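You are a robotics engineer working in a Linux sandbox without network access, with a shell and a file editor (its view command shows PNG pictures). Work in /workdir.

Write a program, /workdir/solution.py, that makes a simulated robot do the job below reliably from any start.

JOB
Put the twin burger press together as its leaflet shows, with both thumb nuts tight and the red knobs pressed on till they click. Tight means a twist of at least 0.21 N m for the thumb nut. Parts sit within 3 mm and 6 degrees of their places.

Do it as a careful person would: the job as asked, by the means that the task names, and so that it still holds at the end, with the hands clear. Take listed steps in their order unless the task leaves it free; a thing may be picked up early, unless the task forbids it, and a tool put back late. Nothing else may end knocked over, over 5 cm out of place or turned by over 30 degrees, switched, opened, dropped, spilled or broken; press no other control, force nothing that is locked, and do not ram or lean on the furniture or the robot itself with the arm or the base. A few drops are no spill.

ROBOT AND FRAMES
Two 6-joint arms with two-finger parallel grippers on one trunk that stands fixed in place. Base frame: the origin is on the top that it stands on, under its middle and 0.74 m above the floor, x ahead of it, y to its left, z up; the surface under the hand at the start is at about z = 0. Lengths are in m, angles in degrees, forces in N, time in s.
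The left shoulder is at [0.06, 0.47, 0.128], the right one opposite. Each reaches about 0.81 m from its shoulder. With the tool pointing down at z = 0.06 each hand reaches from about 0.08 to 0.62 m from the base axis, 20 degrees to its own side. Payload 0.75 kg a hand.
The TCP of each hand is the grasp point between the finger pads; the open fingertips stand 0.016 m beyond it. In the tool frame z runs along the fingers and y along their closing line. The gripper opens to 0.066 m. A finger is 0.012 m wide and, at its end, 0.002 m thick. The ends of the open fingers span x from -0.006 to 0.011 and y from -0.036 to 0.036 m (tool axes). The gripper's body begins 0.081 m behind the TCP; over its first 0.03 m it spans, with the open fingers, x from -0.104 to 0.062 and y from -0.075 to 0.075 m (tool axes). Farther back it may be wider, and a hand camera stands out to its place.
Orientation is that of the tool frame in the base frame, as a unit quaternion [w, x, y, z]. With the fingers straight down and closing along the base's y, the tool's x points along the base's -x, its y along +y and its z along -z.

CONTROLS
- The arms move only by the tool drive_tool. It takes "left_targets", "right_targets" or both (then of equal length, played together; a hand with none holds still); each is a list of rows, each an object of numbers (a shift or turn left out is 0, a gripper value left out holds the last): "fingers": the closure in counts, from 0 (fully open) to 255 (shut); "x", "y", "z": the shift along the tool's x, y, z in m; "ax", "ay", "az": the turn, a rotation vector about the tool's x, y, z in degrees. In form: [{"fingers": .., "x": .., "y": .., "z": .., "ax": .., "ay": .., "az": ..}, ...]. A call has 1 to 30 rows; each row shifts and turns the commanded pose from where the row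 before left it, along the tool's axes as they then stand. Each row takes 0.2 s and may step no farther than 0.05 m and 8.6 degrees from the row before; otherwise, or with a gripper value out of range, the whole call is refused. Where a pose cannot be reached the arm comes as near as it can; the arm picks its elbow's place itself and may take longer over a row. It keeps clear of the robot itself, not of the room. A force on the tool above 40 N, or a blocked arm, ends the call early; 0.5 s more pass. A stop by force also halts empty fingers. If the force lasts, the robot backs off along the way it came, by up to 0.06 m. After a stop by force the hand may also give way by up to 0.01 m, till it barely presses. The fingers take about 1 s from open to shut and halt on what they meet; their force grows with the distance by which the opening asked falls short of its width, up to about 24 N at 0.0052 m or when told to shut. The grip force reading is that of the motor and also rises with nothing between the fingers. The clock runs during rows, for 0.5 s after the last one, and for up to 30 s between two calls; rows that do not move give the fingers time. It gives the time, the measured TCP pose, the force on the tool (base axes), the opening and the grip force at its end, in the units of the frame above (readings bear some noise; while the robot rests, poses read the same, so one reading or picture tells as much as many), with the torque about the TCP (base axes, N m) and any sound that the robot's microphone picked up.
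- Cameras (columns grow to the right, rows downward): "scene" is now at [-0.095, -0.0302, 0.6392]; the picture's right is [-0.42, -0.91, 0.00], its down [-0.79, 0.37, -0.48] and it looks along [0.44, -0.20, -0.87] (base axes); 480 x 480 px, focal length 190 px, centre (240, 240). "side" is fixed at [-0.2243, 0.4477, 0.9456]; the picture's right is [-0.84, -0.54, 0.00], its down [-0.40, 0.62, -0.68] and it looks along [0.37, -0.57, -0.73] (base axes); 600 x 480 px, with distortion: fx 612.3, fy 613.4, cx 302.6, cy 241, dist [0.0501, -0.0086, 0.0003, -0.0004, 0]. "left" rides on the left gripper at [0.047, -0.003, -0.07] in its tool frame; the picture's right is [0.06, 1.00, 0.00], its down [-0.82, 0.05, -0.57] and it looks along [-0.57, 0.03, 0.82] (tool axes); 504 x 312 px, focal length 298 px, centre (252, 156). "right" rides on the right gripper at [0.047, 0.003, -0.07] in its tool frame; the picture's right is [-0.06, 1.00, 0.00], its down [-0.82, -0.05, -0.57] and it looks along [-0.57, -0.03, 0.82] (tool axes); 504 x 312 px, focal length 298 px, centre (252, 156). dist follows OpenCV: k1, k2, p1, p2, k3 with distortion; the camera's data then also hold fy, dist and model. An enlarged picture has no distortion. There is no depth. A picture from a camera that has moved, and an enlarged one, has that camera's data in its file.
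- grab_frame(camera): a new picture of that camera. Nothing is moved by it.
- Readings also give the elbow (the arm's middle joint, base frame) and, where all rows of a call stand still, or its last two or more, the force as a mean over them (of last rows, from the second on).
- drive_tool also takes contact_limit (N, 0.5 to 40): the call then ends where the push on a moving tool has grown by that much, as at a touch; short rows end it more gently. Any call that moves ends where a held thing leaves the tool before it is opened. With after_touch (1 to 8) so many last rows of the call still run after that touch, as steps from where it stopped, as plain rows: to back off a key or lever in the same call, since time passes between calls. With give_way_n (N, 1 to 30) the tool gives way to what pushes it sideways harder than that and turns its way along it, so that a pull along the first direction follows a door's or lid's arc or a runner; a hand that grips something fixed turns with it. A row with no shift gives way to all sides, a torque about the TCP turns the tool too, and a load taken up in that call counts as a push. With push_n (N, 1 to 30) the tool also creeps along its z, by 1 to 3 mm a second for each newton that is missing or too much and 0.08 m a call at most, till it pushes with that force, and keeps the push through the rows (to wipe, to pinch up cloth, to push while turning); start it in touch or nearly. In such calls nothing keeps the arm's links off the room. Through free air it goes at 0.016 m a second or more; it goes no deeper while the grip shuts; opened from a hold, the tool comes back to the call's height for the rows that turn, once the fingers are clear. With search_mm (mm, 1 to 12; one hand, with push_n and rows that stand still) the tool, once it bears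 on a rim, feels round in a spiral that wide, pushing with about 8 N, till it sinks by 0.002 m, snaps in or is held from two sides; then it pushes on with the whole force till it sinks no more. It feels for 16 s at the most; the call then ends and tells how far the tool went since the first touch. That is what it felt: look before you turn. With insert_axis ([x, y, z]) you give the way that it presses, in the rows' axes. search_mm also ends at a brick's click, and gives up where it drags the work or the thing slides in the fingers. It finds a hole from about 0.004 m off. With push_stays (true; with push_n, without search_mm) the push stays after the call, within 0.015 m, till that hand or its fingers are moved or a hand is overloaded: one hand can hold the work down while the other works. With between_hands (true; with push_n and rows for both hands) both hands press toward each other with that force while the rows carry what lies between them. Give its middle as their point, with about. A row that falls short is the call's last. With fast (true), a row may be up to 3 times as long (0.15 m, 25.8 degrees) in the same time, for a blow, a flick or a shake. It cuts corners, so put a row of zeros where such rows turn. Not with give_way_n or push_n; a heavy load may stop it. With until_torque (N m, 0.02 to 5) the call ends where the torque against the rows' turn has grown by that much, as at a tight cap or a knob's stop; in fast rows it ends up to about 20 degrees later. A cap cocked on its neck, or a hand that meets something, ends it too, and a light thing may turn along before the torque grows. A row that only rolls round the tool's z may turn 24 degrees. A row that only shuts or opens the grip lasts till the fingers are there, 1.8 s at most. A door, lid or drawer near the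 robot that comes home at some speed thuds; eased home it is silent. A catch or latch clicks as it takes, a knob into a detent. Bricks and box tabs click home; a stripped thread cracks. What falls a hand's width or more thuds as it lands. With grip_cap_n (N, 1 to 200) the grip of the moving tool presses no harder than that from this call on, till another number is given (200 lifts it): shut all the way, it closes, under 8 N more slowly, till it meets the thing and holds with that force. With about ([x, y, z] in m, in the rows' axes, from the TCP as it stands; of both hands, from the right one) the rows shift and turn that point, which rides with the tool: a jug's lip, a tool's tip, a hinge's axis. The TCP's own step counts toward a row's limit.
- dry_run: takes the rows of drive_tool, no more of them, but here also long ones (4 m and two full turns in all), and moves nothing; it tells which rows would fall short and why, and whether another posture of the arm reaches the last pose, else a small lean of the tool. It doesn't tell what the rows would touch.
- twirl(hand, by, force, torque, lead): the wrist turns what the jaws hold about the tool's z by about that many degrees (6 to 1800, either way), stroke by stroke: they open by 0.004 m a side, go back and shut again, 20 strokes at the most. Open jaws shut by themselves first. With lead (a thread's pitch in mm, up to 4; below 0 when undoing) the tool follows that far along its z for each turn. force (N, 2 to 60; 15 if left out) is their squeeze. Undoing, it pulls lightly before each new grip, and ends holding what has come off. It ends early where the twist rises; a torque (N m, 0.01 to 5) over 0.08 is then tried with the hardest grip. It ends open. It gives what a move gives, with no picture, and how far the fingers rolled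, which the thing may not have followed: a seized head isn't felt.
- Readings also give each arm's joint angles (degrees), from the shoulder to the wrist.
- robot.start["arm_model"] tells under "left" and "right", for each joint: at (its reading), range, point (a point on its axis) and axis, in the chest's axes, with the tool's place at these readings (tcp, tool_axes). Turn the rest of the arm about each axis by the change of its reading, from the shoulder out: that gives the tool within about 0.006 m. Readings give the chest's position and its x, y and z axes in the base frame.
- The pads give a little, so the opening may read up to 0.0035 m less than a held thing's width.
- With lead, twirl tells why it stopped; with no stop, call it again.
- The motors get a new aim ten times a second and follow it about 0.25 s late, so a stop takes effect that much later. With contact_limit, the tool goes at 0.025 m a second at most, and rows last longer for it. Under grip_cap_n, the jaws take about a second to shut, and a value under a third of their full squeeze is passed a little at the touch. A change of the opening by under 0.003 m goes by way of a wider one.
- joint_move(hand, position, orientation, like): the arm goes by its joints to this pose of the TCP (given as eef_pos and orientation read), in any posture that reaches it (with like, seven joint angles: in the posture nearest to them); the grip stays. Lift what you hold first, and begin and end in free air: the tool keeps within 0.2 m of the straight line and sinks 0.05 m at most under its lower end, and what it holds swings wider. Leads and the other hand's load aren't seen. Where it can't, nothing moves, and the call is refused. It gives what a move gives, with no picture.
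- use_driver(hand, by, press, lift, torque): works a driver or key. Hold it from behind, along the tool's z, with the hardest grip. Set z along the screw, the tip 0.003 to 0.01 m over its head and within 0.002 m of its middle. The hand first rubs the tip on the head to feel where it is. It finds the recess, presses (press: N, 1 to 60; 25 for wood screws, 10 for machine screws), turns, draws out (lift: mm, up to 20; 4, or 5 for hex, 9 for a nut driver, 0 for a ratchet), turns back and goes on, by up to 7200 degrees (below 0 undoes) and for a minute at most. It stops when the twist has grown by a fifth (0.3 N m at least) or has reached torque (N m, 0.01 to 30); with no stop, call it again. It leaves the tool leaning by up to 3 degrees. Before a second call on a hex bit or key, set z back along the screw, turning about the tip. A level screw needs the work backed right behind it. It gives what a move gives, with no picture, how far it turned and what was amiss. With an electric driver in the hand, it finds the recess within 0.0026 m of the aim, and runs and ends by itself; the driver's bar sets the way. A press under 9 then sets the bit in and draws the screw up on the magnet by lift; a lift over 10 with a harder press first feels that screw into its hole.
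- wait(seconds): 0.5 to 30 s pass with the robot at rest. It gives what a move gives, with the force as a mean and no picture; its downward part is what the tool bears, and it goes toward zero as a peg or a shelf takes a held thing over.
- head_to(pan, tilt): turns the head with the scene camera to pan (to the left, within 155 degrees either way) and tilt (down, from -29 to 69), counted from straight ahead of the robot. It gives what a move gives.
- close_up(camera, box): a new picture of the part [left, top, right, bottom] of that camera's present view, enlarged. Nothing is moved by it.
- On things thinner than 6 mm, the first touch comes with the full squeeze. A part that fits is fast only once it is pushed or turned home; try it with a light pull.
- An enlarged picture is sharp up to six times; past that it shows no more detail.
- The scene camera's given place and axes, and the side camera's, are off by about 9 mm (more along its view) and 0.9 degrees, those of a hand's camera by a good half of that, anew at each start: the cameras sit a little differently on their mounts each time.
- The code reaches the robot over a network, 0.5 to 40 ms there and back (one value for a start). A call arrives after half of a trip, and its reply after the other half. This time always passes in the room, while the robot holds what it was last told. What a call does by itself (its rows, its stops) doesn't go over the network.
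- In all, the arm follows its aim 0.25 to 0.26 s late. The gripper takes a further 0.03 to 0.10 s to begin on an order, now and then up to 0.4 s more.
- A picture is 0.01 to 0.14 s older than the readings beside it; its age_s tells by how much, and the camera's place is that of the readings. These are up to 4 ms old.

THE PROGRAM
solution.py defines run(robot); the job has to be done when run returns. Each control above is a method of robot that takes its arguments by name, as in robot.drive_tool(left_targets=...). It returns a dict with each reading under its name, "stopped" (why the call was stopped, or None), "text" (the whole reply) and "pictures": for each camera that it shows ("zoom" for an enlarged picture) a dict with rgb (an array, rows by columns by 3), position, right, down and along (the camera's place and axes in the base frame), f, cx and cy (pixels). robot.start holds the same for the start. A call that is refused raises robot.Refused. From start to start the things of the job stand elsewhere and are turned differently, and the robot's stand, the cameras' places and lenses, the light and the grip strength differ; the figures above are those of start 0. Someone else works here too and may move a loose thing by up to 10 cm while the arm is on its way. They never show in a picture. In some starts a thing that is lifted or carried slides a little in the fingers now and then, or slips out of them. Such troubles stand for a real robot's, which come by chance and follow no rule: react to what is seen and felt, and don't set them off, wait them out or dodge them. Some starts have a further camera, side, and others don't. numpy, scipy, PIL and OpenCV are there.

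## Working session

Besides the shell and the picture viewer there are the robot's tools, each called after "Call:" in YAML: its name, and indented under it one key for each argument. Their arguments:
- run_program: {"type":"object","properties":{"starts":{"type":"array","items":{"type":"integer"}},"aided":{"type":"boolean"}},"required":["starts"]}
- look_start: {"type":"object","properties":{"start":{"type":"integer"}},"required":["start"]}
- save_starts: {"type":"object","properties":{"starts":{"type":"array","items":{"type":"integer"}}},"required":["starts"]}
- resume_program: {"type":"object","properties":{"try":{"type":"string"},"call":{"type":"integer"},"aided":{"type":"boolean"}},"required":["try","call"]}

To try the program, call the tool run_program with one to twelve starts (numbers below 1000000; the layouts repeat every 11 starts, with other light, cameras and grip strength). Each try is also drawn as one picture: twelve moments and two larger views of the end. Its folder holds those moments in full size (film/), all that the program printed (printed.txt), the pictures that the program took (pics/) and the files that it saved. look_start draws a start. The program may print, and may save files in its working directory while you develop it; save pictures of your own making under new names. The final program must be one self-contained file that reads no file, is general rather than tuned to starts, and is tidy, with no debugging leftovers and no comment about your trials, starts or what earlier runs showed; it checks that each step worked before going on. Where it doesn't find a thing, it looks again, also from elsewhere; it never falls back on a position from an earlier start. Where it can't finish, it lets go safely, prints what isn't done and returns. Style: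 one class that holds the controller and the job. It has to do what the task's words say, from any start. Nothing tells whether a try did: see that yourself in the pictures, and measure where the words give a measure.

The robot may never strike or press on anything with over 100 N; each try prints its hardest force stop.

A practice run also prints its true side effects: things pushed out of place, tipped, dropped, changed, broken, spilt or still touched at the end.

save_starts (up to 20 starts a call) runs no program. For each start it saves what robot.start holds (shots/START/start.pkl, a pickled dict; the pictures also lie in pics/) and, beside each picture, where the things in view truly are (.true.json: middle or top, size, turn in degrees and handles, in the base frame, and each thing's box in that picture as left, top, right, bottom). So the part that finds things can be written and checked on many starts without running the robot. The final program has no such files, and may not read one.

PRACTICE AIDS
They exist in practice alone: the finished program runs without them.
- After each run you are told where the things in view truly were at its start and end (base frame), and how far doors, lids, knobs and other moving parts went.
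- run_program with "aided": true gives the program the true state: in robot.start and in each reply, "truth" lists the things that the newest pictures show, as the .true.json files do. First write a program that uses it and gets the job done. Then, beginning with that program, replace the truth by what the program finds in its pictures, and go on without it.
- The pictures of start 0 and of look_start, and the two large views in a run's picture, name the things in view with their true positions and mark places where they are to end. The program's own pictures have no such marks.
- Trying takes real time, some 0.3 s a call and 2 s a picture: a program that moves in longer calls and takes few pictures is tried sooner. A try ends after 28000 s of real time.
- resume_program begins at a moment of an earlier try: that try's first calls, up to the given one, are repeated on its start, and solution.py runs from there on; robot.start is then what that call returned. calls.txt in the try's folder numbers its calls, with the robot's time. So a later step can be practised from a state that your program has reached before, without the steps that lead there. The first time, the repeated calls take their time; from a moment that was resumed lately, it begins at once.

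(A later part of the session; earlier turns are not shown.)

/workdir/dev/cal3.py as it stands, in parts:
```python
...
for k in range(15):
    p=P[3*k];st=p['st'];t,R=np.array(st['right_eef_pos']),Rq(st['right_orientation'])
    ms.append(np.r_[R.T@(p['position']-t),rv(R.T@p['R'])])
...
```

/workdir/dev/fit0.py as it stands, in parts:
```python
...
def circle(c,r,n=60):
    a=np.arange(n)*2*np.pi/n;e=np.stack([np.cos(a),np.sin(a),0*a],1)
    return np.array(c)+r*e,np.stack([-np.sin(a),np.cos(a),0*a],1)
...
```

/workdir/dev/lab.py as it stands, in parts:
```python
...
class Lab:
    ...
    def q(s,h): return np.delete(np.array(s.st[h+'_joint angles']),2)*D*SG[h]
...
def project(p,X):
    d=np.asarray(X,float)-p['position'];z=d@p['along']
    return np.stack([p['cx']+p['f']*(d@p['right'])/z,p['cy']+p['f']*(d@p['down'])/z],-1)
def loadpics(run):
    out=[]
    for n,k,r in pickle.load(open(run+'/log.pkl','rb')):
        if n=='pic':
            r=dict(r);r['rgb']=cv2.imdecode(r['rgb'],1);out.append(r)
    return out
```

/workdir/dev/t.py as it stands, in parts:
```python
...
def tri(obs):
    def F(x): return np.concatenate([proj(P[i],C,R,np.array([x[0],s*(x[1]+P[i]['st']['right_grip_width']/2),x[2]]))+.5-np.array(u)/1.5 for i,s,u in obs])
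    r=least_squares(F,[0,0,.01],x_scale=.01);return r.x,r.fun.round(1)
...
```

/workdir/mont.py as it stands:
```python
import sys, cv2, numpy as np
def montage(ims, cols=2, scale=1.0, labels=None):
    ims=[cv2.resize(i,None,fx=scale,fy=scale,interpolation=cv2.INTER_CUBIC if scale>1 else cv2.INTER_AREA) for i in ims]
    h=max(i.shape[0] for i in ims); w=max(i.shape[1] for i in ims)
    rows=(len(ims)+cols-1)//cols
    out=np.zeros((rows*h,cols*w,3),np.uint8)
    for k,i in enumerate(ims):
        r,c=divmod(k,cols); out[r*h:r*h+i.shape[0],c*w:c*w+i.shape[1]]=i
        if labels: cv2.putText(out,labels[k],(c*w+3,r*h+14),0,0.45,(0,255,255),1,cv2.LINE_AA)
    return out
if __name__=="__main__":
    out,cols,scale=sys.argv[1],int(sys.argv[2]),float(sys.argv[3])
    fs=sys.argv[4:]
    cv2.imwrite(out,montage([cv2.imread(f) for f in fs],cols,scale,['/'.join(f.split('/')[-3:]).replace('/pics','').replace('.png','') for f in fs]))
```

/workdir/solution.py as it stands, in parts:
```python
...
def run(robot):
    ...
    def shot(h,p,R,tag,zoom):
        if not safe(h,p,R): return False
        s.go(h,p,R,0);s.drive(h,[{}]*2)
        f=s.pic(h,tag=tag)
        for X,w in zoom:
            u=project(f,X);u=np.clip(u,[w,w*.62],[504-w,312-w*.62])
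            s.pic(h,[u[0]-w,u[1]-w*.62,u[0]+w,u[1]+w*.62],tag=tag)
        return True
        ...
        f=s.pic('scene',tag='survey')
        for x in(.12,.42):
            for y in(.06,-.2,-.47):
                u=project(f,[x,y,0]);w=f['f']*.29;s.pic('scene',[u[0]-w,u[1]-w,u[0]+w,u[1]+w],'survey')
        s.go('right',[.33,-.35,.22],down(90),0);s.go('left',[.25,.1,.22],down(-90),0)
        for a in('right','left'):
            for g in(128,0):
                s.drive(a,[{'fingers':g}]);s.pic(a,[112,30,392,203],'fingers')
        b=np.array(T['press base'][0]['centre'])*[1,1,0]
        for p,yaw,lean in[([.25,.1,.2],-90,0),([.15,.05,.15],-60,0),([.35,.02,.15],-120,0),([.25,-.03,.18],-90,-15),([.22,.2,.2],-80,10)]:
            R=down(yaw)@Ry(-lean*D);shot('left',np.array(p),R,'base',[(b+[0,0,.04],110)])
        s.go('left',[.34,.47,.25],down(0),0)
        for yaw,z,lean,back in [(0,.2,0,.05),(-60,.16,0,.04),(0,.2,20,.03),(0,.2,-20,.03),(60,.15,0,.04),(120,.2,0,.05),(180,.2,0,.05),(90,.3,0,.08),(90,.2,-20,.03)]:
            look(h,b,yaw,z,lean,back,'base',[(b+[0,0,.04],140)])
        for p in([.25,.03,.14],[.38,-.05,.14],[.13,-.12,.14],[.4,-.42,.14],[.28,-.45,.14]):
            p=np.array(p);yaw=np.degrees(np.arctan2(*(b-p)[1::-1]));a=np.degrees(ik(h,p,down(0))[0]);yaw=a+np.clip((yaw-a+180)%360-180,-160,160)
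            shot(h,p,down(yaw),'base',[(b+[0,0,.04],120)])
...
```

View /workdir/tmp/a.png

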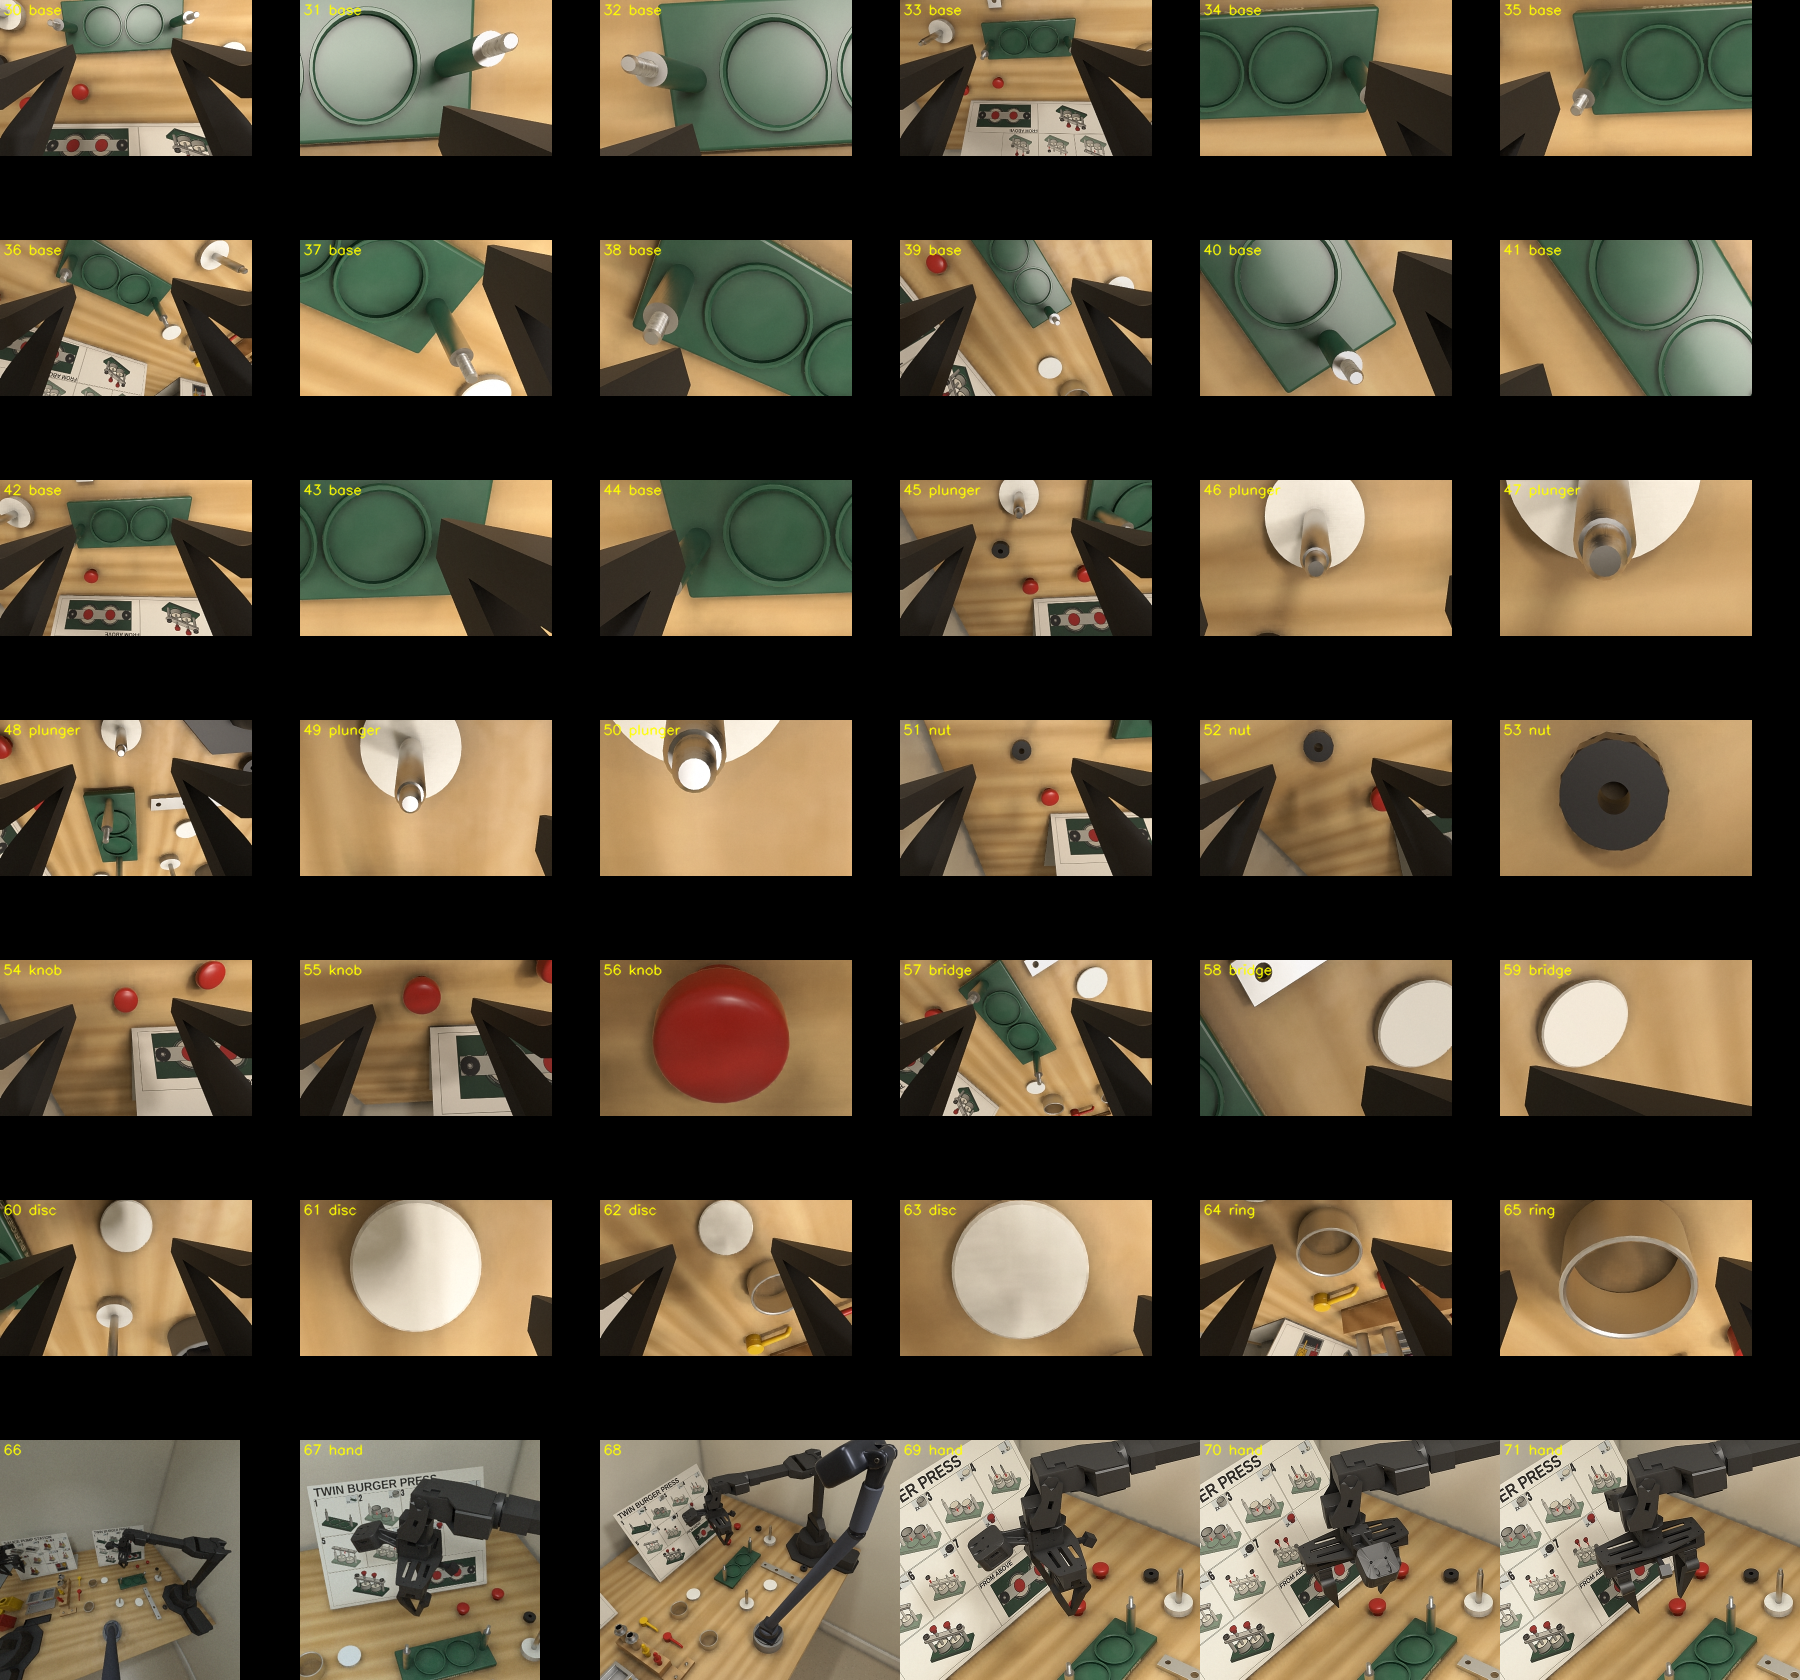

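```bash
mkdir -p /workdir/src && cd /workdir/src && cat > a_head.py <<'E'
"""Assembles the twin burger press with the right arm.

The head camera surveys the table. The hand camera then fits edge models of the parts to its
pictures, and one Kalman filter keeps the parts' poses together with the errors of the arm and of
the camera mounts. Lengths are in metres and angles in radians; the shape tables are in millimetres.
"""
import itertools
import time
from types import SimpleNamespace

import cv2
import numpy as np
from scipy import ndimage
from scipy.spatial.transform import Rotation

MM, DEG = 1e-3, np.pi / 180
EX, EY, EZ = np.eye(3)


def pose(place=(0, 0, 0), turn=(0, 0, 0)):
    """The 4 x 4 pose with this origin and rotation vector."""
    result = np.eye(4)
    result[:3, :3] = cv2.Rodrigues(np.asarray(turn, float))[0]
    result[:3, 3] = place
    return result


def turn_of(frame):
    return Rotation.from_matrix(frame[:3, :3]).as_rotvec()


def apply(frame, points):
    return np.asarray(points) @ frame[:3, :3].T + frame[:3, 3]


def inverse(frame):
    return np.linalg.inv(frame)


def unit(vectors):
    return vectors / (np.linalg.norm(vectors, axis=-1, keepdims=True) + 1e-12)


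def wrap(angle, period=2 * np.pi):
    return (angle + period / 2) % period - period / 2


def heading(vector):
    return np.arctan2(vector[1], vector[0])


def twists(frame):
    """World twists (shift, turn) of unit shifts along and unit turns about a frame's axes."""
    axes, origin = frame[:3, :3], frame[:3, 3]
    return np.block([[axes, np.cross(origin, axes.T).T], [np.zeros((3, 3)), axes]])


# An edge is a list of samples: point, tangent, the normals of the two faces that meet there and the
# radius of its rounding. An edge with normals counts only where it is part of the outline.

def samples(points, tangents, first=(0, 0, 0), second=(0, 0, 0), rounding=0.):
    columns = np.broadcast_arrays(points * MM, tangents, first, second)
    return np.column_stack([*columns, np.full(len(points), rounding * MM)])


def rim(radius, z, x=0, facing=0, rounding=0.):
    angles = np.linspace(0, 2 * np.pi, int(20 + 2 * radius), endpoint=False)
    out = np.column_stack([np.cos(angles), np.sin(angles), 0 * angles])
    points = (radius - rounding) * out + [x, 0, z - facing * rounding]
    return samples(points, np.cross(EZ, out), out * abs(facing), facing * EZ, rounding)


def line(start, end, first=(0, 0, 0), second=(0, 0, 0), rounding=0., step=4):
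    start, end = np.array(start, float), np.array(end, float)
    count = max(3, int(np.linalg.norm(end - start) / step))
    return samples(np.linspace(start, end, count), unit(end - start), first, second, rounding)


def rod(radius, low, high, x=0):
    ends = (x, 0, low), (x, 0, high)
    return np.vstack([line(*ends, rounding=radius), line(*ends[::-1], rounding=radius)])


def border(half_x, half_y, z, facing=0, rounding=0.):
    sides = []
    for out, along, reach, span in (EX, EY, half_x, half_y), (EY, EX, half_y, half_x):
        for sign in 1, -1:
            middle = sign * out * (reach - rounding) + (z - facing * rounding) * EZ
            run = along * (span - rounding - 2)
            sides.append(line(middle - run, middle + run, sign * out * abs(facing), facing * EZ, rounding))
    return np.vstack(sides)


def shape(edges, tubes=(), slab=None, **facts):
    """Tubes are (x, radius, bore, low, high) and a slab is (half x, half y, height): the solid parts."""
    return SimpleNamespace(edges=np.vstack(edges), tubes=np.reshape(tubes, (-1, 5)) * MM,
                           slab=None if slab is None else np.array(slab) * MM, **facts)


SEATS, POSTS = (-36, 36), (-88, 88)
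SHAPES = {
    "base": shape(
        [border(105, 45, 17, 1, 3)]
        + [edge for x in SEATS for edge in (rim(30.6, 17, x), rim(32.1, 23, x), rim(34.1, 23, x))]
        + [edge for x in POSTS for edge in (rim(8, 80, x), rim(3, 102, x), rod(8, 30, 76, x), rod(4, 84, 99, x))],
        [tube for x in SEATS for tube in [(x, 34.5, 31, 17, 22)]]
        + [tube for x in POSTS for tube in ((x, 8, 0, 17, 80), (x, 3.8, 0, 80, 101.5))],
        (103.5, 43.5, 16)),
    "ring": shape([rim(30, 32), rim(27, 32), rim(27, 0), rod(30, 3, 29)], [(0, 30, 27, 0, 32)]),
    "disc": shape([rim(26, 10, 0, 1, 1.5), rim(26, 0, 0, -1, 1.5)], [(0, 25.4, 0, .6, 9.4)]),
    "plunger": shape([rim(26, 14, 0, 1, 1.5), rod(6, 22, 78), rim(3, 94.5)],
                     [(0, 25.4, 0, .6, 13.4), (0, 6, 0, 14, 81), (0, 4, 0, 81, 93)]),
    "bridge": shape([border(102, 14, 10)] + [rim(7, 10, x) for x in SEATS] + [rim(4.6, 10, x) for x in POSTS],
                    slab=(102, 14, 10)),
    "nut": shape([rim(14.8, 15, 0, 1), rim(4.2, 15)], [(0, 14.5, 4.2, 0, 15)]),
    "knob": shape([rim(16, 26, 0, 1, 6)], [(0, 14, 0, 14, 23), (0, 9, 0, 0, 14)]),
}

SHOULDER = np.array([0.06, -0.47, 0.128])
LINKS = np.array([SHOULDER, [0, 0, 0], [0.05955, 0, 0.3], [0, 0, 0.3], [0, 0, 0], [0, 0, 0]])
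AXES = np.array([EZ, EY, EY, EZ, EY, EZ])
TOOL_LENGTH = 0.2
MOUNT = pose([0.0473, 0.0028, -0.07], np.array([-26.88, -28.52, 90.17]) * DEG)

# The outline of one finger in the tool's frame, with y counted outward from its pad.
FINGER = np.array([[-24, 5.9, -52], [-1, -0.5, 13.7], [8.6, -0.4, 14], [8.4, 1.9, 14.5], [15.4, 16.9, -20],
                   [25.8, 6.8, -46.7], [25.8, 30, -46.7]])

# Where the filter's state keeps the arm's joint errors, their growth with gravity, the hand
# camera's mount and the head camera's pose. Six entries for each thing follow.
JOINTS, SAG, HAND_CAMERA, HEAD_CAMERA = slice(0, 6), slice(6, 10), slice(10, 16), slice(16, 22)


def chain(joints):
    """The frames of the arm's six joints and of the tool; joints may be a stack of postures."""
    joints = np.asarray(joints)
    frame, frames = np.eye(4), []
    for link, axis, angle in zip(LINKS, AXES, np.moveaxis(joints, -1, 0)):
        step = np.tile(pose(link), angle.shape + (1, 1))
        i, j = (0, 1) if axis[2] else (2, 0)
        step[..., i, i] = step[..., j, j] = np.cos(angle)
        step[..., j, i], step[..., i, j] = np.sin(angle), -np.sin(angle)
        frame = frame @ step
        frames.append(frame)
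    return frames + [frame @ pose(TOOL_LENGTH * EZ)]


def solve_arm(tool):
    """The elbow-up posture for a tool pose, or for a stack of them; stretched where out of reach."""
    wrist = tool[..., :3, 3] - TOOL_LENGTH * tool[..., :3, 2] - SHOULDER
    upper, fore, crank = np.linalg.norm(LINKS[2]), LINKS[3, 2], np.arctan2(LINKS[2, 0], LINKS[2, 2])
    waist, out = np.arctan2(wrist[..., 1], wrist[..., 0]), np.hypot(wrist[..., 0], wrist[..., 1])
    bend = np.arccos(np.clip((out ** 2 + wrist[..., 2] ** 2 - upper ** 2 - fore ** 2) / (2 * upper * fore), -1, 1))
    pitch = np.arctan2(out, wrist[..., 2]) - np.arctan2(fore * np.sin(bend), upper + fore * np.cos(bend))
    arm = np.stack([waist, pitch - crank, bend + crank], -1)
    forearm = chain(np.concatenate([arm, 0 * arm], -1))[2]
    rest = np.swapaxes(forearm[..., :3, :3], -1, -2) @ tool[..., :3, :3]
    hand = [np.arctan2(rest[..., 1, 2], rest[..., 0, 2]), np.arccos(np.clip(rest[..., 2, 2], -1, 1)),
            np.arctan2(rest[..., 2, 1], -rest[..., 2, 0])]
    return np.concatenate([arm, np.stack(hand, -1)], -1)


def pick_up(image, points):
    """Interpolated values of an image at points given as (column, row)."""
    points = np.asarray(points, np.float32)
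    return cv2.remap(image, points[..., 0], points[..., 1], cv2.INTER_LINEAR)


E
cat > b_est.py <<'E'
class PressAssembler:
    def __init__(self, robot):
        self.robot = robot
        self.reading = robot.start
        self.errors = np.zeros(HEAD_CAMERA.stop)
        self.covariance = np.diag(np.r_[[1.5 * DEG] * 6, [1 * DEG] * 4, [6 * MM] * 3, [0.6 * DEG] * 3,
                                        [10 * MM] * 3, [1 * DEG] * 3] ** 2)
        self.things = []
        self.last_posture = self.posture()

    # ---- what the robot believes ----

    def tool_reading(self):
        w, x, y, z = self.reading["right_orientation"]
        return pose(self.reading["right_eef_pos"], Rotation.from_quat([x, y, z, w]).as_rotvec())

    def posture(self):
        return solve_arm(self.tool_reading())

    @staticmethod
    def loads(joints):
        """How each sag term bends the joints in this posture."""
        frames = chain(joints)
        elbow, wrist, tool = (frames[i][:3, 3] for i in (2, 3, 6))
        result = np.zeros((6, 4))
        for joint, term, lever in ((1, 0, elbow - SHOULDER), (1, 1, wrist - SHOULDER), (2, 2, wrist - elbow),
                                   (4, 3, tool - wrist)):
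            result[joint, term] = np.cross(EZ, lever) @ frames[joint][:3, 1] / 0.3
        return result

    def hand(self, joints=None):
        """The tool's true pose at these joint readings, and its twists by the filter's state."""
        joints = self.posture() if joints is None else joints
        loads = self.loads(joints)
        frames = chain(joints + self.errors[JOINTS] + loads @ self.errors[SAG])
        slopes = np.zeros((6, len(self.covariance)))
        slopes[:, JOINTS] = np.column_stack([twists(f)[:, 3:] @ axis for f, axis in zip(frames, AXES)])
        slopes[:, SAG] = slopes[:, JOINTS] @ loads
        return frames[-1], slopes

    def frame(self, thing, joints=None):
        """A thing's pose in the world, and its twists. It rests on the table, on a thing or in the hand."""
        if thing is None:
            return np.eye(4), np.zeros((6, len(self.covariance)))
        if thing == "hand":
            return self.hand(joints)
        carrier, slopes = self.frame(thing.carrier, joints)
        frame = carrier @ thing.pose
        slopes[:, thing.slot] += twists(frame)
        return frame, slopes

    def where(self, thing):
        return self.frame(thing)[0]

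    def camera(self, picture):
        if picture.joints is None:
            frame, slopes, slot = picture.given, self.frame(None)[1], HEAD_CAMERA
        else:
            (frame, slopes), slot = self.hand(picture.joints), HAND_CAMERA
            frame = frame @ MOUNT
        frame = frame @ pose(*self.errors[slot].reshape(2, 3))
        slopes[:, slot] += twists(frame)
        return frame, slopes

    def add(self, kind):
        size = len(self.covariance)
        self.covariance = np.pad(self.covariance, (0, 6))
        thing = SimpleNamespace(kind=kind, shape=SHAPES[kind], slot=slice(size, size + 6), carrier=None, pose=None)
        self.things.append(thing)
        return thing

    def put(self, thing, carrier, frame, spread):
        """Believes a thing to be at this world pose from now on, riding on the carrier."""
        thing.carrier, thing.pose = carrier, inverse(self.where(carrier)) @ frame
        self.covariance[thing.slot] = self.covariance[:, thing.slot] = 0
        self.loosen(thing, spread)

    def loosen(self, thing, spread):
        """Adds doubt to a pose: sideways and upward in mm, then tilt and turn in degrees."""
        side, up, tilt, spin = spread
        doubt = np.array([side * MM, side * MM, up * MM, tilt * DEG, tilt * DEG, spin * DEG])
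        self.covariance[thing.slot, thing.slot] += np.diag(doubt ** 2 + 1e-12)

    def beliefs(self):
        return self.errors.copy(), [thing.pose for thing in self.things]

    def believe(self, beliefs, change):
        errors, poses = beliefs
        self.errors = errors + change[:len(errors)]
        for thing, old in zip(self.things, poses):
            thing.pose = None if old is None else old @ pose(*change[thing.slot].reshape(2, 3))

    # ---- fitting edge models to pictures ----

    def develop(self, shot, from_hand):
        """A picture with its colour gradients and the posture in which it was taken."""
        rgb = np.sqrt(np.asarray(shot["rgb"], np.float32) * 255)
        smooth = cv2.GaussianBlur(rgb, (0, 0), 0.9)
        given = pose(shot["position"], Rotation.from_matrix(
            np.column_stack([shot["right"], shot["down"], shot["along"]])).as_rotvec())
        return SimpleNamespace(
            rgb=np.asarray(shot["rgb"]), given=given, focal=shot["f"], size=np.array(rgb.shape[1::-1]),
            centre=np.array([shot["cx"], shot["cy"]]) - 0.5, opening=self.reading["right_grip_width"],
            joints=self.posture() if from_hand else None,
            slopes=[cv2.Scharr(smooth, -1, *order) / 32 for order in ((1, 0), (0, 1))])

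    @staticmethod
    def project(picture, camera, points):
        local = apply(inverse(camera), points)
        return picture.centre + picture.focal * local[..., :2] / np.maximum(local[..., 2:], 0.004)

    def open_view(self, picture):
        """The mask of the pixels that the fingers do not cover."""
        mask = np.zeros(picture.size[::-1], np.uint8)
        mask[3:-3, 3:-3] = 1
        if picture.joints is not None:
            camera = inverse(self.hand(picture.joints)[0]) @ self.camera(picture)[0]
            for side in 1, -1:
                corners = (FINGER * MM + picture.opening / 2 * EY) * [1, side, 1]
                hull = cv2.convexHull(self.project(picture, camera, corners).astype(np.int32))
                cv2.fillConvexPoly(mask, hull, 0)
                cv2.polylines(mask, [hull], True, 0, int(picture.focal / 35) + 1)
        return mask

    @staticmethod
    def blocked(solid, starts, eye, margin):
        """Which sight lines from these points to the eye pass through the solid grown by the margin."""
        ways = eye - starts + 1e-9

        def between(axis, low, high):
            ends = (np.array([[low - margin], [high + margin]]) - starts[:, axis]) / ways[:, axis]
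            return ends.min(0), ends.max(0)

        def within(x, radius):
            offset, square = starts[:, :2] - [x, 0], (ways[:, :2] ** 2).sum(1)
            middle = -(offset * ways[:, :2]).sum(1) / square
            half = np.sqrt(np.maximum(middle ** 2 - ((offset ** 2).sum(1) - radius ** 2) / square, 0))
            return middle - half, middle + half

        def overlap(*spans):
            return np.max([s[0] for s in spans], 0).clip(0), np.min([s[1] for s in spans], 0).clip(None, 1)

        hit = np.zeros(len(starts), bool)
        for x, radius, bore, low, high in solid.tubes:
            enter, leave = overlap(within(x, radius + margin), between(2, low, high))
            first, last = within(x, max(bore - margin, 0) if bore else 0)
            hit |= (enter < leave) & ((enter < first) | (leave > last))
        if solid.slab is not None:
            x, y, z = solid.slab
            enter, leave = overlap(between(0, -x, x), between(1, -y, y), between(2, 0, z))
            hit |= enter < leave
        return hit

    def outline(self, picture, thing, mask):
        """The thing's visible edge samples in the picture, and how the state moves each across its edge."""
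        camera, camera_slopes = self.camera(picture)
        frame, thing_slopes = self.frame(thing, picture.joints)
        points, tangents, first, second, rounding = np.split(thing.shape.edges, [3, 6, 9, 12], 1)
        across = unit(np.cross(tangents, apply(inverse(frame), camera[:3, 3]) - points))
        across[(across * (first + second)).sum(1) < 0] *= -1
        seen = ((across * first).sum(1) >= 0) & ((across * second).sum(1) >= 0)
        points, across = apply(frame, points + rounding * across), across @ frame[:3, :3].T
        pixels = self.project(picture, camera, points)
        seen &= pick_up(mask, pixels[None])[0] > 0
        for other in self.things:
            if other.pose is not None and seen.any():
                local = inverse(self.frame(other, picture.joints)[0])
                margin = -0.4 * MM if other is thing else 0.8 * MM
                seen[seen] = ~self.blocked(other.shape, apply(local, points[seen]), apply(local, camera[:3, 3]), margin)
        points, across, pixels = points[seen], across[seen], pixels[seen]
        normals = across @ camera[:3, :2]
        depths = (points - camera[:3, 3]) @ camera[:3, 2]
        return SimpleNamespace(
            pixels=pixels, normals=unit(normals), scale=depths * np.linalg.norm(normals, axis=1) / picture.focal,
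            slopes=np.hstack([across, np.cross(points, across)]) @ (thing_slopes - camera_slopes), index=np.flatnonzero(seen))

    @staticmethod
    def nearest_edges(picture, outline, reach):
        """For each sample, the offset of the best edge within reach along its normal, and its weight."""
        normals = outline.normals[:, None]
        reach = np.maximum(reach / outline.scale, 1.5)[:, None]
        steps = np.arange(-np.ceil(reach.max()) - 1, np.ceil(reach.max()) + 1.1, 0.5)
        dx, dy = (pick_up(slope, outline.pixels[:, None] + steps[:, None] * normals) for slope in picture.slopes)
        across = np.linalg.norm(dx * normals[..., :1] + dy * normals[..., 1:], axis=-1)
        along = np.linalg.norm(dy * normals[..., :1] - dx * normals[..., 1:], axis=-1)
        before, here, after = across[:, :-2], across[:, 1:-1], across[:, 2:]
        offsets = steps[1:-1] + 0.25 * (before - after) / np.minimum(before - 2 * here + after, -1e-6)
        clear = (here - 1.5 * along[:, 1:-1] - 0.7).clip(0) * (here >= before) * (here > after) * (abs(offsets) < reach)
        weights = clear / (clear + 2)
        best = np.arange(len(reach)), (weights * np.exp(-1.5 * (steps[1:-1] / reach) ** 2)).argmax(1)
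        return offsets[best].clip(-99, 99) * outline.scale, weights[best]

    @staticmethod
    def best_shift(picture, outline, reach):
        """The offsets of the samples under the shift of the whole outline that meets most edges."""
        cell = max(0.6 * MM, reach / 25) / np.median(outline.scale)
        dx, dy = picture.slopes
        field = np.dstack([(dx * dx - dy * dy).sum(2), (2 * dx * dy).sum(2)])
        field /= np.linalg.norm(field, axis=2, keepdims=True) + 12
        field = cv2.GaussianBlur(field, (0, 0), max(cell * 0.8, 0.5))
        steps = np.arange(-1, 1.01, 1 / 25) * reach / np.median(outline.scale)
        shifts = np.dstack(np.meshgrid(steps, steps)).reshape(-1, 2)
        x, y = outline.normals[::2].T
        met = pick_up(field, outline.pixels[::2, None] + shifts)
        score = np.einsum("nsk,nk->s", met, np.column_stack([x * x - y * y, 2 * x * y]))
        return outline.normals @ shifts[score.argmax()] * outline.scale

    def fit(self, pictures, things, reach=0., enough=0.45):
        """Updates the beliefs from the things' edges. Keeps the update only if each thing is seen.

        With a reach, the first thing is sought that far from where it is expected. Returns the share of
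        the expected edges that the worst of the things shows, or 0 if the update was not kept.
        """
        start, change = self.beliefs(), np.zeros(len(self.covariance))

        def update(slopes, offsets, weights):
            information = slopes.T @ (slopes * weights[:, None])
            posterior = np.linalg.solve(np.eye(len(change)) + self.covariance @ information, self.covariance)
            return posterior @ (slopes.T @ (weights * (offsets + slopes @ change))), posterior

        windows = [1.6, 1.2, 0.9, 0.7, 0.5, 0.5]
        if reach:
            outlines = [self.outline(picture, things[0], self.open_view(picture)) for picture in pictures]
            picture, outline = max(zip(pictures, outlines), key=lambda pair: len(pair[1].scale))
            if len(outline.scale) < 12:
                return 0
            offsets = self.best_shift(picture, outline, reach)
            change, _ = update(outline.slopes, offsets, np.full(len(offsets), (3 * MM) ** -2))
            self.believe(start, change)
            windows = [w for w in (7, 7, 5, 5, 3.5, 3.5, 2.4, 2.4) if w * MM < reach / 3] + windows
        masks = [self.open_view(picture) for picture in pictures]
        for window in np.array(windows) * MM:
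            rows, found = [], np.zeros((len(things), 2))
            for (picture, mask), (number, thing) in itertools.product(zip(pictures, masks), enumerate(things)):
                outline = self.outline(picture, thing, mask)
                if len(outline.scale) > 3:
                    offsets, weights = self.nearest_edges(picture, outline, window)
                    found[number] += (weights > 0.25).sum(), len(weights)
                    weights /= 1 + (offsets / np.maximum(window / 2, outline.scale)) ** 2
                    rows.append((outline.slopes, offsets, weights / ((0.4 * MM) ** 2 + (1.5 * outline.scale) ** 2)))
            if not rows:
                break
            change, posterior = update(*(np.concatenate(column) for column in zip(*rows)))
            self.believe(start, change)
        share = (found[:, 0] / np.maximum(found[:, 1], 20)).min()
        if share < enough:
            self.believe(start, 0 * change)
            return 0
        self.covariance = (posterior + posterior.T) / 2
        return share

E
cat > /workdir/dev/off.py <<'E'
import sys,pickle,glob,importlib,types
sys.path[:0]=['/workdir','/workdir/dev']
import numpy as np, cv2
from mont import montage
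import lab
np.set_printoptions(suppress=True,linewidth=170,precision=2)
src=''.join(open(f).read() for f in sorted(glob.glob('/workdir/src/[a-z]_*.py')))
open('/workdir/press.py','w').write(src)
from press import *
import press
NAMES={'press base':'base','press bridge':'bridge','mould ring':'ring','mould disc':'disc','press plunger':'plunger','thumb nut':'nut','push knob':'knob'}
def mk(st): return PressAssembler(types.SimpleNamespace(start=st,Refused=Exception))
def dev(A,p):
    A.reading=p['st'];q=A.develop(p,p['cam']=='right');q.tag=p['tag'];return q
def truth(run): return pickle.load(open(run+'/log.pkl','rb'))[0][2]
def tpose(t): return pose([*t['centre'][:2],0],[0,0,t['yaw']*DEG])
def overlay(A,p,things=None,sc=1):
    im=cv2.resize(p.rgb[...,::-1],None,fx=sc,fy=sc,interpolation=cv2.INTER_CUBIC);m=A.open_view(p)
    cs,_=cv2.findContours(m,cv2.RETR_LIST,cv2.CHAIN_APPROX_SIMPLE);cv2.drawContours(im,[(c*sc).astype(np.int32) for c in cs],-1,(255,200,0),1)
    for t in things or A.things:
        if t.pose is None: continue
        o=A.outline(p,t,m)
        if len(o.scale)<4: continue
        off,w=A.nearest_edges(p,o,.5*MM)
        for (a,b),k in zip((o.pixels+.5)*sc-.5,w): cv2.circle(im,(int(a*16),int(b*16)),14,(255,0,255) if k>.25 else (255,255,0),-1,cv2.LINE_AA,4)
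    return im
def save(ims,cols,sc=1,labels=None,f='a'): cv2.imwrite(f'/workdir/tmp/{f}.png',montage(ims,cols,sc,labels))
E
cat > /workdir/dev/k1.py <<'E'
from off import *
import time
ims=[];lb=[]
for s in range(1,13):
    run=f'/workdir/runs/007_start{s}';P=lab.loadpics(run);T=truth(run);A=mk(P[0]['st'])
    b=A.add('base');A.put(b,None,tpose([t for t in T if t['name']=='press base'][0]),(.3,.01,.01,.3))
    V=[p for p in P if p['cam']=='right' and p['tag']=='base'];out=[];t0=time.time()
    for i in range(0,len(V),2):
        pics=[dev(A,V[i]),dev(A,V[i+1])]
        A.covariance[:6,:6]+=np.eye(6)*(.1*DEG)**2
        e0=A.errors.copy()
        sh=A.fit(pics,[b],.05 if i<2 else .02);out.append(sh)
        if sh<.6 : ims.append(overlay(A,pics[1]));lb.append(f'{s} {i} {sh:.2f}')
    print(s,np.array(out),A.errors[:6]/DEG,A.errors[6:10]/DEG,A.errors[10:13]/MM,A.errors[13:16]/DEG,round(time.time()-t0,1))
if ims: save(ims[:12],4,.8,lb)
E
cd /workdir/dev && python3 k1.py
```

```text
1 [0.81 0.81 0.8  0.91 0.83 0.86 0.89 0.84 0.87 0.74 0.74 0.76 0.75 0.71] [ 0.89 -0.21  0.08 -0.92 -1.02 -2.05] [ 0.18  0.02 -0.04  0.13] [-0.86  0.02  0.35] [ 0.06  0.39 -0.1 ] 1.5
2 [0.81 0.88 0.71 0.96 0.72 0.82 0.87 0.87 0.96 0.78 0.82 0.83 0.78 0.8 ] [-1.84  0.16 -0.32  3.56  1.99 -0.02] [-0.41  0.03 -0.88 -0.31] [ 1.02 -1.27 -6.07] [0.14 0.4  0.5 ] 1.6
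3 [0.86 0.93 0.87 0.86 0.86 0.76 0.69 0.8  0.74 0.76] [-0.65  0.05  0.13  0.9   0.13 -0.95] [ 0.06 -0.02  0.05 -0.09] [-4.64  1.7   0.36] [0.02 0.35 0.11] 1.2
4 [0.86 0.85 0.8  0.93 0.88 0.89 0.89 0.93 0.8  0.77 0.82 0.78 0.71] [ 1.95  1.01 -0.54 -4.16  0.57 -2.16] [-0.04 -0.21 -0.75 -0.26] [-2.65 -2.11  6.22] [-0.42  0.02 -0.25] 1.4
5 [0.84 0.85 0.92 0.9  0.89 0.9  0.77 0.72 0.81 0.78 0.71] [-2.61 -0.23 -0.03  4.99  1.17 -1.17] [ 0.54 -0.32  0.13  0.6 ] [-3.12  4.09 -1.46] [-0.06  0.18  0.  ] 1.3
6 [0.82 0.85 0.96 0.84 0.89 0.92 0.86 0.95 0.82 0.78 0.79 0.74 0.8 ] [ 1.23 -0.36 -0.03 -2.31 -0.77 -2.26] [0.26 0.02 0.15 0.71] [ 3.48  1.06 -0.82] [ 0.05  0.07 -0.37] 1.5
7 [0.82 0.84 0.95 0.86 0.87 0.88 0.85 0.93 0.75 0.75 0.73 0.64 0.65] [ 0.46  1.53 -0.31 -3.41  2.87  0.44] [-0.64  0.09 -1.   -1.07] [-2.48  2.92  0.54] [-0.05  0.2   0.36] 1.6
8 [0.85 0.85 0.96 0.85 0.88 0.9  0.83 0.93 0.79 0.78 0.79 0.   0.  ] [-0.04  0.22  0.21 -0.04  0.13  1.84] [ 0.12 -0.14 -0.2  -0.11] [-0.35 -1.32  5.66] [ 0.29 -0.4   0.1 ] 1.4
9 [0.77 0.86 0.94 0.68 0.83 0.75 0.85 0.9  0.81 0.74 0.81 0.75 0.76] [-1.96  0.65  0.09  3.12  1.37  0.78] [-0.41 -0.18 -0.71 -2.27] [-3.25  1.93 -3.17] [ 0.14 -0.13 -0.05] 1.5
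10 [0.62 0.58 0.53 0.75 0.7  0.86 0.84 0.87 0.9  0.6  0.68 0.56 0.75 0.65] [ 2.16 -1.08  0.23 -5.23 -0.68 -2.59] [-0.65  0.69  0.34  0.46] [-2.61  2.67 -3.31] [-0.43  0.98  0.94] 1.6
11 [0.82 0.82 0.91 0.8  0.84 0.87 0.82 0.84 0.75 0.68 0.77 0.71 0.69] [-0.97  0.34  0.22  1.42  0.86 -0.28] [ 0.15 -0.21 -0.35 -0.41] [ 0.34 -1.7  -2.9 ] [ 0.35  0.07 -0.05] 1.6
12 [0.83 0.84 0.81 0.94 0.85 0.89 0.9  0.88 0.91 0.8  0.77 0.79 0.75 0.74] [ 0.89 -0.11  0.02 -0.89 -1.08 -1.42] [0.11 0.02 0.07 0.05] [-4.54  2.19 -3.97] [ 0.3  -0.06 -0.24] 1.7
```

```bash
cd /workdir && sed -i 's/np.r_\[\[1.5 \* DEG\] \* 6, \[1 \* DEG\] \* 4, \[6 \* MM\] \* 3/np.r_[np.array([2, 1, 0.6, 4, 1.8, 1.8]) * DEG, [0.7 * DEG] * 4, [5 * MM] * 3/' src/b_est.py && cat > dev/k2.py <<'E'
from off import *
out={}
for s in range(1,13):
    run=f'/workdir/runs/007_start{s}';P=lab.loadpics(run);T=truth(run);A=mk(P[0]['st'])
    b=A.add('base');B=tpose([t for t in T if t['name']=='press base'][0]);A.put(b,None,B,(.01,.01,.01,.01))
    V=[p for p in P if p['cam']=='right' and p['tag']=='base'];M=[]
    for i in range(0,len(V),2):
        pics=[dev(A,V[i]),dev(A,V[i+1])]
        A.covariance[:6,:6]+=np.eye(6)*(.2*DEG)**2
        sh=A.fit(pics,[b],.05 if i<2 else .02)
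        if not sh: continue
        C0=A.covariance.copy();e0=A.errors.copy()
        A.covariance[:6,:6]+=np.eye(6)*(2*DEG)**2
        sh=A.fit(pics,[b]);C,J=A.camera(pics[0])
        W=np.linalg.inv(twists(B))@J
        M.append(dict(q=pics[0].joints,C=C,cov=W@A.covariance@W.T,sh=sh,B=B,st=V[i]['st'],given=pics[0].given))
        A.covariance=C0;A.errors=e0
    out[s]=M
pickle.dump(out,open('/workdir/tmp/views.pkl','wb'))
E
cat > dev/k3.py <<'E'
from off import *
from scipy.optimize import least_squares
V=pickle.load(open('/workdir/tmp/views.pkl','rb'))
pri=np.r_[np.array([2,1,.6,4,1.8,1.8])*DEG,[.7*DEG]*4,[5*MM]*3,[.6*DEG]*3,[1*MM]*2,.5*DEG,[.3*DEG]*6]
def res(x,M,mode,raw=False):
    r=[];pq=None
    for m in M:
        q=m['q'];d=np.sign(q-pq) if pq is not None else 0*q;pq=q
        qq=q+x[:6]+(PressAssembler.loads(q)@x[6:10] if 's' in mode else 0)+(d*x[19:25] if 'b' in mode else 0)
        C=chain(qq)[-1]@MOUNT@pose(x[10:13],x[13:16])
        B=m['B'];E=inverse(B)@pose([*x[16:18],0])@B@pose(turn=[0,0,x[18]])@inverse(B)@C@inverse(m['C'])@B
        e=np.r_[E[:3,3],turn_of(E)]
        L=np.linalg.cholesky(m['cov']+np.diag([.15*MM]*3+[.05*DEG]*3)**2)
        r.append(e if raw else np.linalg.solve(L,e))
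    return np.array(r) if raw else np.r_[np.concatenate(r),x/pri]
for s,M in V.items():
    o=''
    for mode in('','s','sb'):
        f=least_squares(res,0*pri,args=(M,mode),x_scale=pri);e=res(f.x,M,mode,1)
        o+=f"| {mode} chi {np.sqrt((f.fun**2).sum()/len(M)/6):.2f} {e[:,:3].std(0)/MM} {e[:,3:].std(0)/DEG} "
        if mode=='s': xs=f.x
    print(s,o);print('    ',xs[:6]/DEG,xs[6:10]/DEG,xs[10:13]/MM,xs[13:16]/DEG,f.x[19:]/DEG)
E
cd dev; python3 k2.py && python3 k3.py
```

```text
1 |  chi 1.30 [0.74 0.32 0.58] [0.26 0.21 0.16] | s chi 1.23 [0.78 0.35 0.57] [0.25 0.2  0.16] | sb chi 1.18 [0.77 0.4  0.59] [0.25 0.2  0.15] 
     [ 0.81  0.17  0.02 -0.93 -1.   -2.21] [ 0.27 -0.09 -0.1   0.08] [-1.14  0.03  0.07] [-0.02  0.34 -0.04] [-0.01 -0.02 -0.   -0.02 -0.01  0.03]
2 |  chi 4.51 [1.35 0.62 1.12] [0.92 0.68 0.31] | s chi 4.44 [1.37 0.6  1.18] [0.91 0.66 0.3 ] | sb chi 4.33 [1.31 0.56 1.16] [0.9  0.65 0.29] 
     [-1.59 -0.44 -0.49  3.45  1.47  0.44] [-0.75  0.38 -0.16 -0.34] [ 2.    2.26 -7.37] [0.57 0.29 0.24] [-0.02 -0.09 -0.05  0.03 -0.09 -0.04]
3 |  chi 1.11 [0.55 0.39 0.53] [0.13 0.12 0.05] | s chi 1.09 [0.54 0.37 0.49] [0.14 0.11 0.05] | sb chi 1.03 [0.44 0.32 0.42] [0.15 0.11 0.07] 
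     [-0.54  0.13  0.4   0.85  0.29 -1.  ] [ 0.34 -0.26 -0.38  0.13] [-4.82  1.48  0.89] [0.06 0.36 0.19] [-0.01 -0.04 -0.01  0.03 -0.   -0.03]
4 |  chi 2.07 [0.59 0.95 1.05] [0.22 0.26 0.14] | s chi 2.04 [0.64 0.98 1.06] [0.22 0.26 0.13] | sb chi 1.65 [0.85 0.82 1.11] [0.2  0.25 0.24] 
     [ 1.72  0.79 -0.23 -4.56 -0.04 -2.01] [ 0.58 -0.46  0.01 -0.19] [-2.54 -1.47  4.18] [-0.46 -0.02 -0.25] [-0.13  0.   -0.03 -0.14 -0.03  0.05]
5 |  chi 2.16 [0.51 0.45 0.59] [0.22 0.19 0.09] | s chi 2.01 [0.53 0.51 0.58] [0.18 0.18 0.09] | sb chi 1.81 [0.47 0.48 0.6 ] [0.18 0.15 0.09] 
     [-2.11  0.82  1.29  4.93  0.75 -1.01] [ 0.92 -1.09 -1.48 -0.15] [-2.62  5.03 -2.51] [-0.11  0.17  0.02] [ 0.02 -0.05 -0.    0.08  0.05 -0.  ]
6 |  chi 1.50 [0.37 0.24 0.48] [0.2  0.15 0.1 ] | s chi 1.40 [0.37 0.23 0.47] [0.21 0.14 0.1 ] | sb chi 1.33 [0.29 0.2  0.42] [0.2  0.14 0.1 ] 
     [ 1.32  0.96  0.19 -2.33 -0.79 -2.37] [ 0.6  -0.72 -0.71  0.07] [ 3.24  1.64 -0.59] [ 0.    0.04 -0.34] [ 0.01 -0.02  0.03  0.01  0.01 -0.  ]
7 |  chi 2.59 [0.58 0.46 0.5 ] [0.3  0.31 0.46] | s chi 2.57 [0.57 0.48 0.52] [0.3  0.31 0.47] | sb chi 2.52 [0.58 0.49 0.49] [0.31 0.31 0.46] 
     [ 0.43  0.05 -0.69 -3.62  3.26  0.75] [-0.31  0.27  0.19  0.36] [-2.26  1.36  1.43] [0.03 0.15 0.24] [ 0.01 -0.05 -0.01  0.01  0.02  0.  ]
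8 |  chi 0.97 [0.22 0.15 0.32] [0.08 0.17 0.06] | s chi 0.95 [0.21 0.14 0.29] [0.09 0.17 0.06] | sb chi 0.86 [0.19 0.15 0.25] [0.1  0.16 0.04] 
     [-0.05  0.34  0.48 -0.04  0.11  1.95] [ 0.37 -0.35 -0.45  0.1 ] [-0.38 -1.46  5.87] [ 0.3  -0.34  0.03] [ 0.01 -0.02  0.   -0.02  0.    0.03]
9 |  chi 3.27 [0.81 0.33 1.18] [0.61 0.59 0.22] | s chi 3.15 [0.75 0.35 1.15] [0.61 0.59 0.22] | sb chi 3.03 [0.75 0.36 1.12] [0.61 0.59 0.21] 
     [-1.63  0.57  1.13  2.92  1.4   1.25] [ 0.45 -0.56 -1.53 -0.75] [-2.19  0.93 -3.41] [ 0.17 -0.3  -0.01] [-0.01 -0.11 -0.02  0.03 -0.02 -0.03]
10 |  chi 6.42 [1.38 1.36 2.77] [0.68 1.37 0.39] | s chi 6.32 [1.42 1.34 2.65] [0.69 1.34 0.39] | sb chi 5.64 [1.39 1.19 2.15] [0.66 1.29 0.45] 
     [ 1.67 -1.23 -0.21 -5.11  0.06 -2.09] [-0.16  0.65  0.85  0.35] [-1.49  1.77 -2.11] [-0.23  0.97  0.42] [ 0.02 -0.32 -0.18  0.03 -0.23 -0.2 ]
11 |  chi 1.36 [0.75 0.41 0.68] [0.12 0.16 0.08] | s chi 1.34 [0.75 0.4  0.64] [0.12 0.16 0.08] | sb chi 1.25 [0.72 0.35 0.55] [0.13 0.15 0.08] 
     [-0.99  0.35  0.36  1.46  0.9  -0.26] [ 0.63 -0.57 -0.22  0.08] [ 0.46 -2.02 -3.08] [ 0.33  0.01 -0.03] [-0.01 -0.01  0.04 -0.02  0.01 -0.  ]
12 |  chi 1.27 [0.49 0.25 0.39] [0.21 0.11 0.06] | s chi 1.22 [0.47 0.24 0.37] [0.21 0.11 0.06] | sb chi 1.17 [0.42 0.23 0.33] [0.21 0.11 0.07] 
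     [ 0.8   0.32  0.3  -0.91 -1.   -1.5 ] [ 0.22 -0.11 -0.47 -0.27] [-4.69  2.38 -4.13] [ 0.23 -0.09 -0.2 ] [ 0.01 -0.01  0.02  0.    0.01 -0.01]
```

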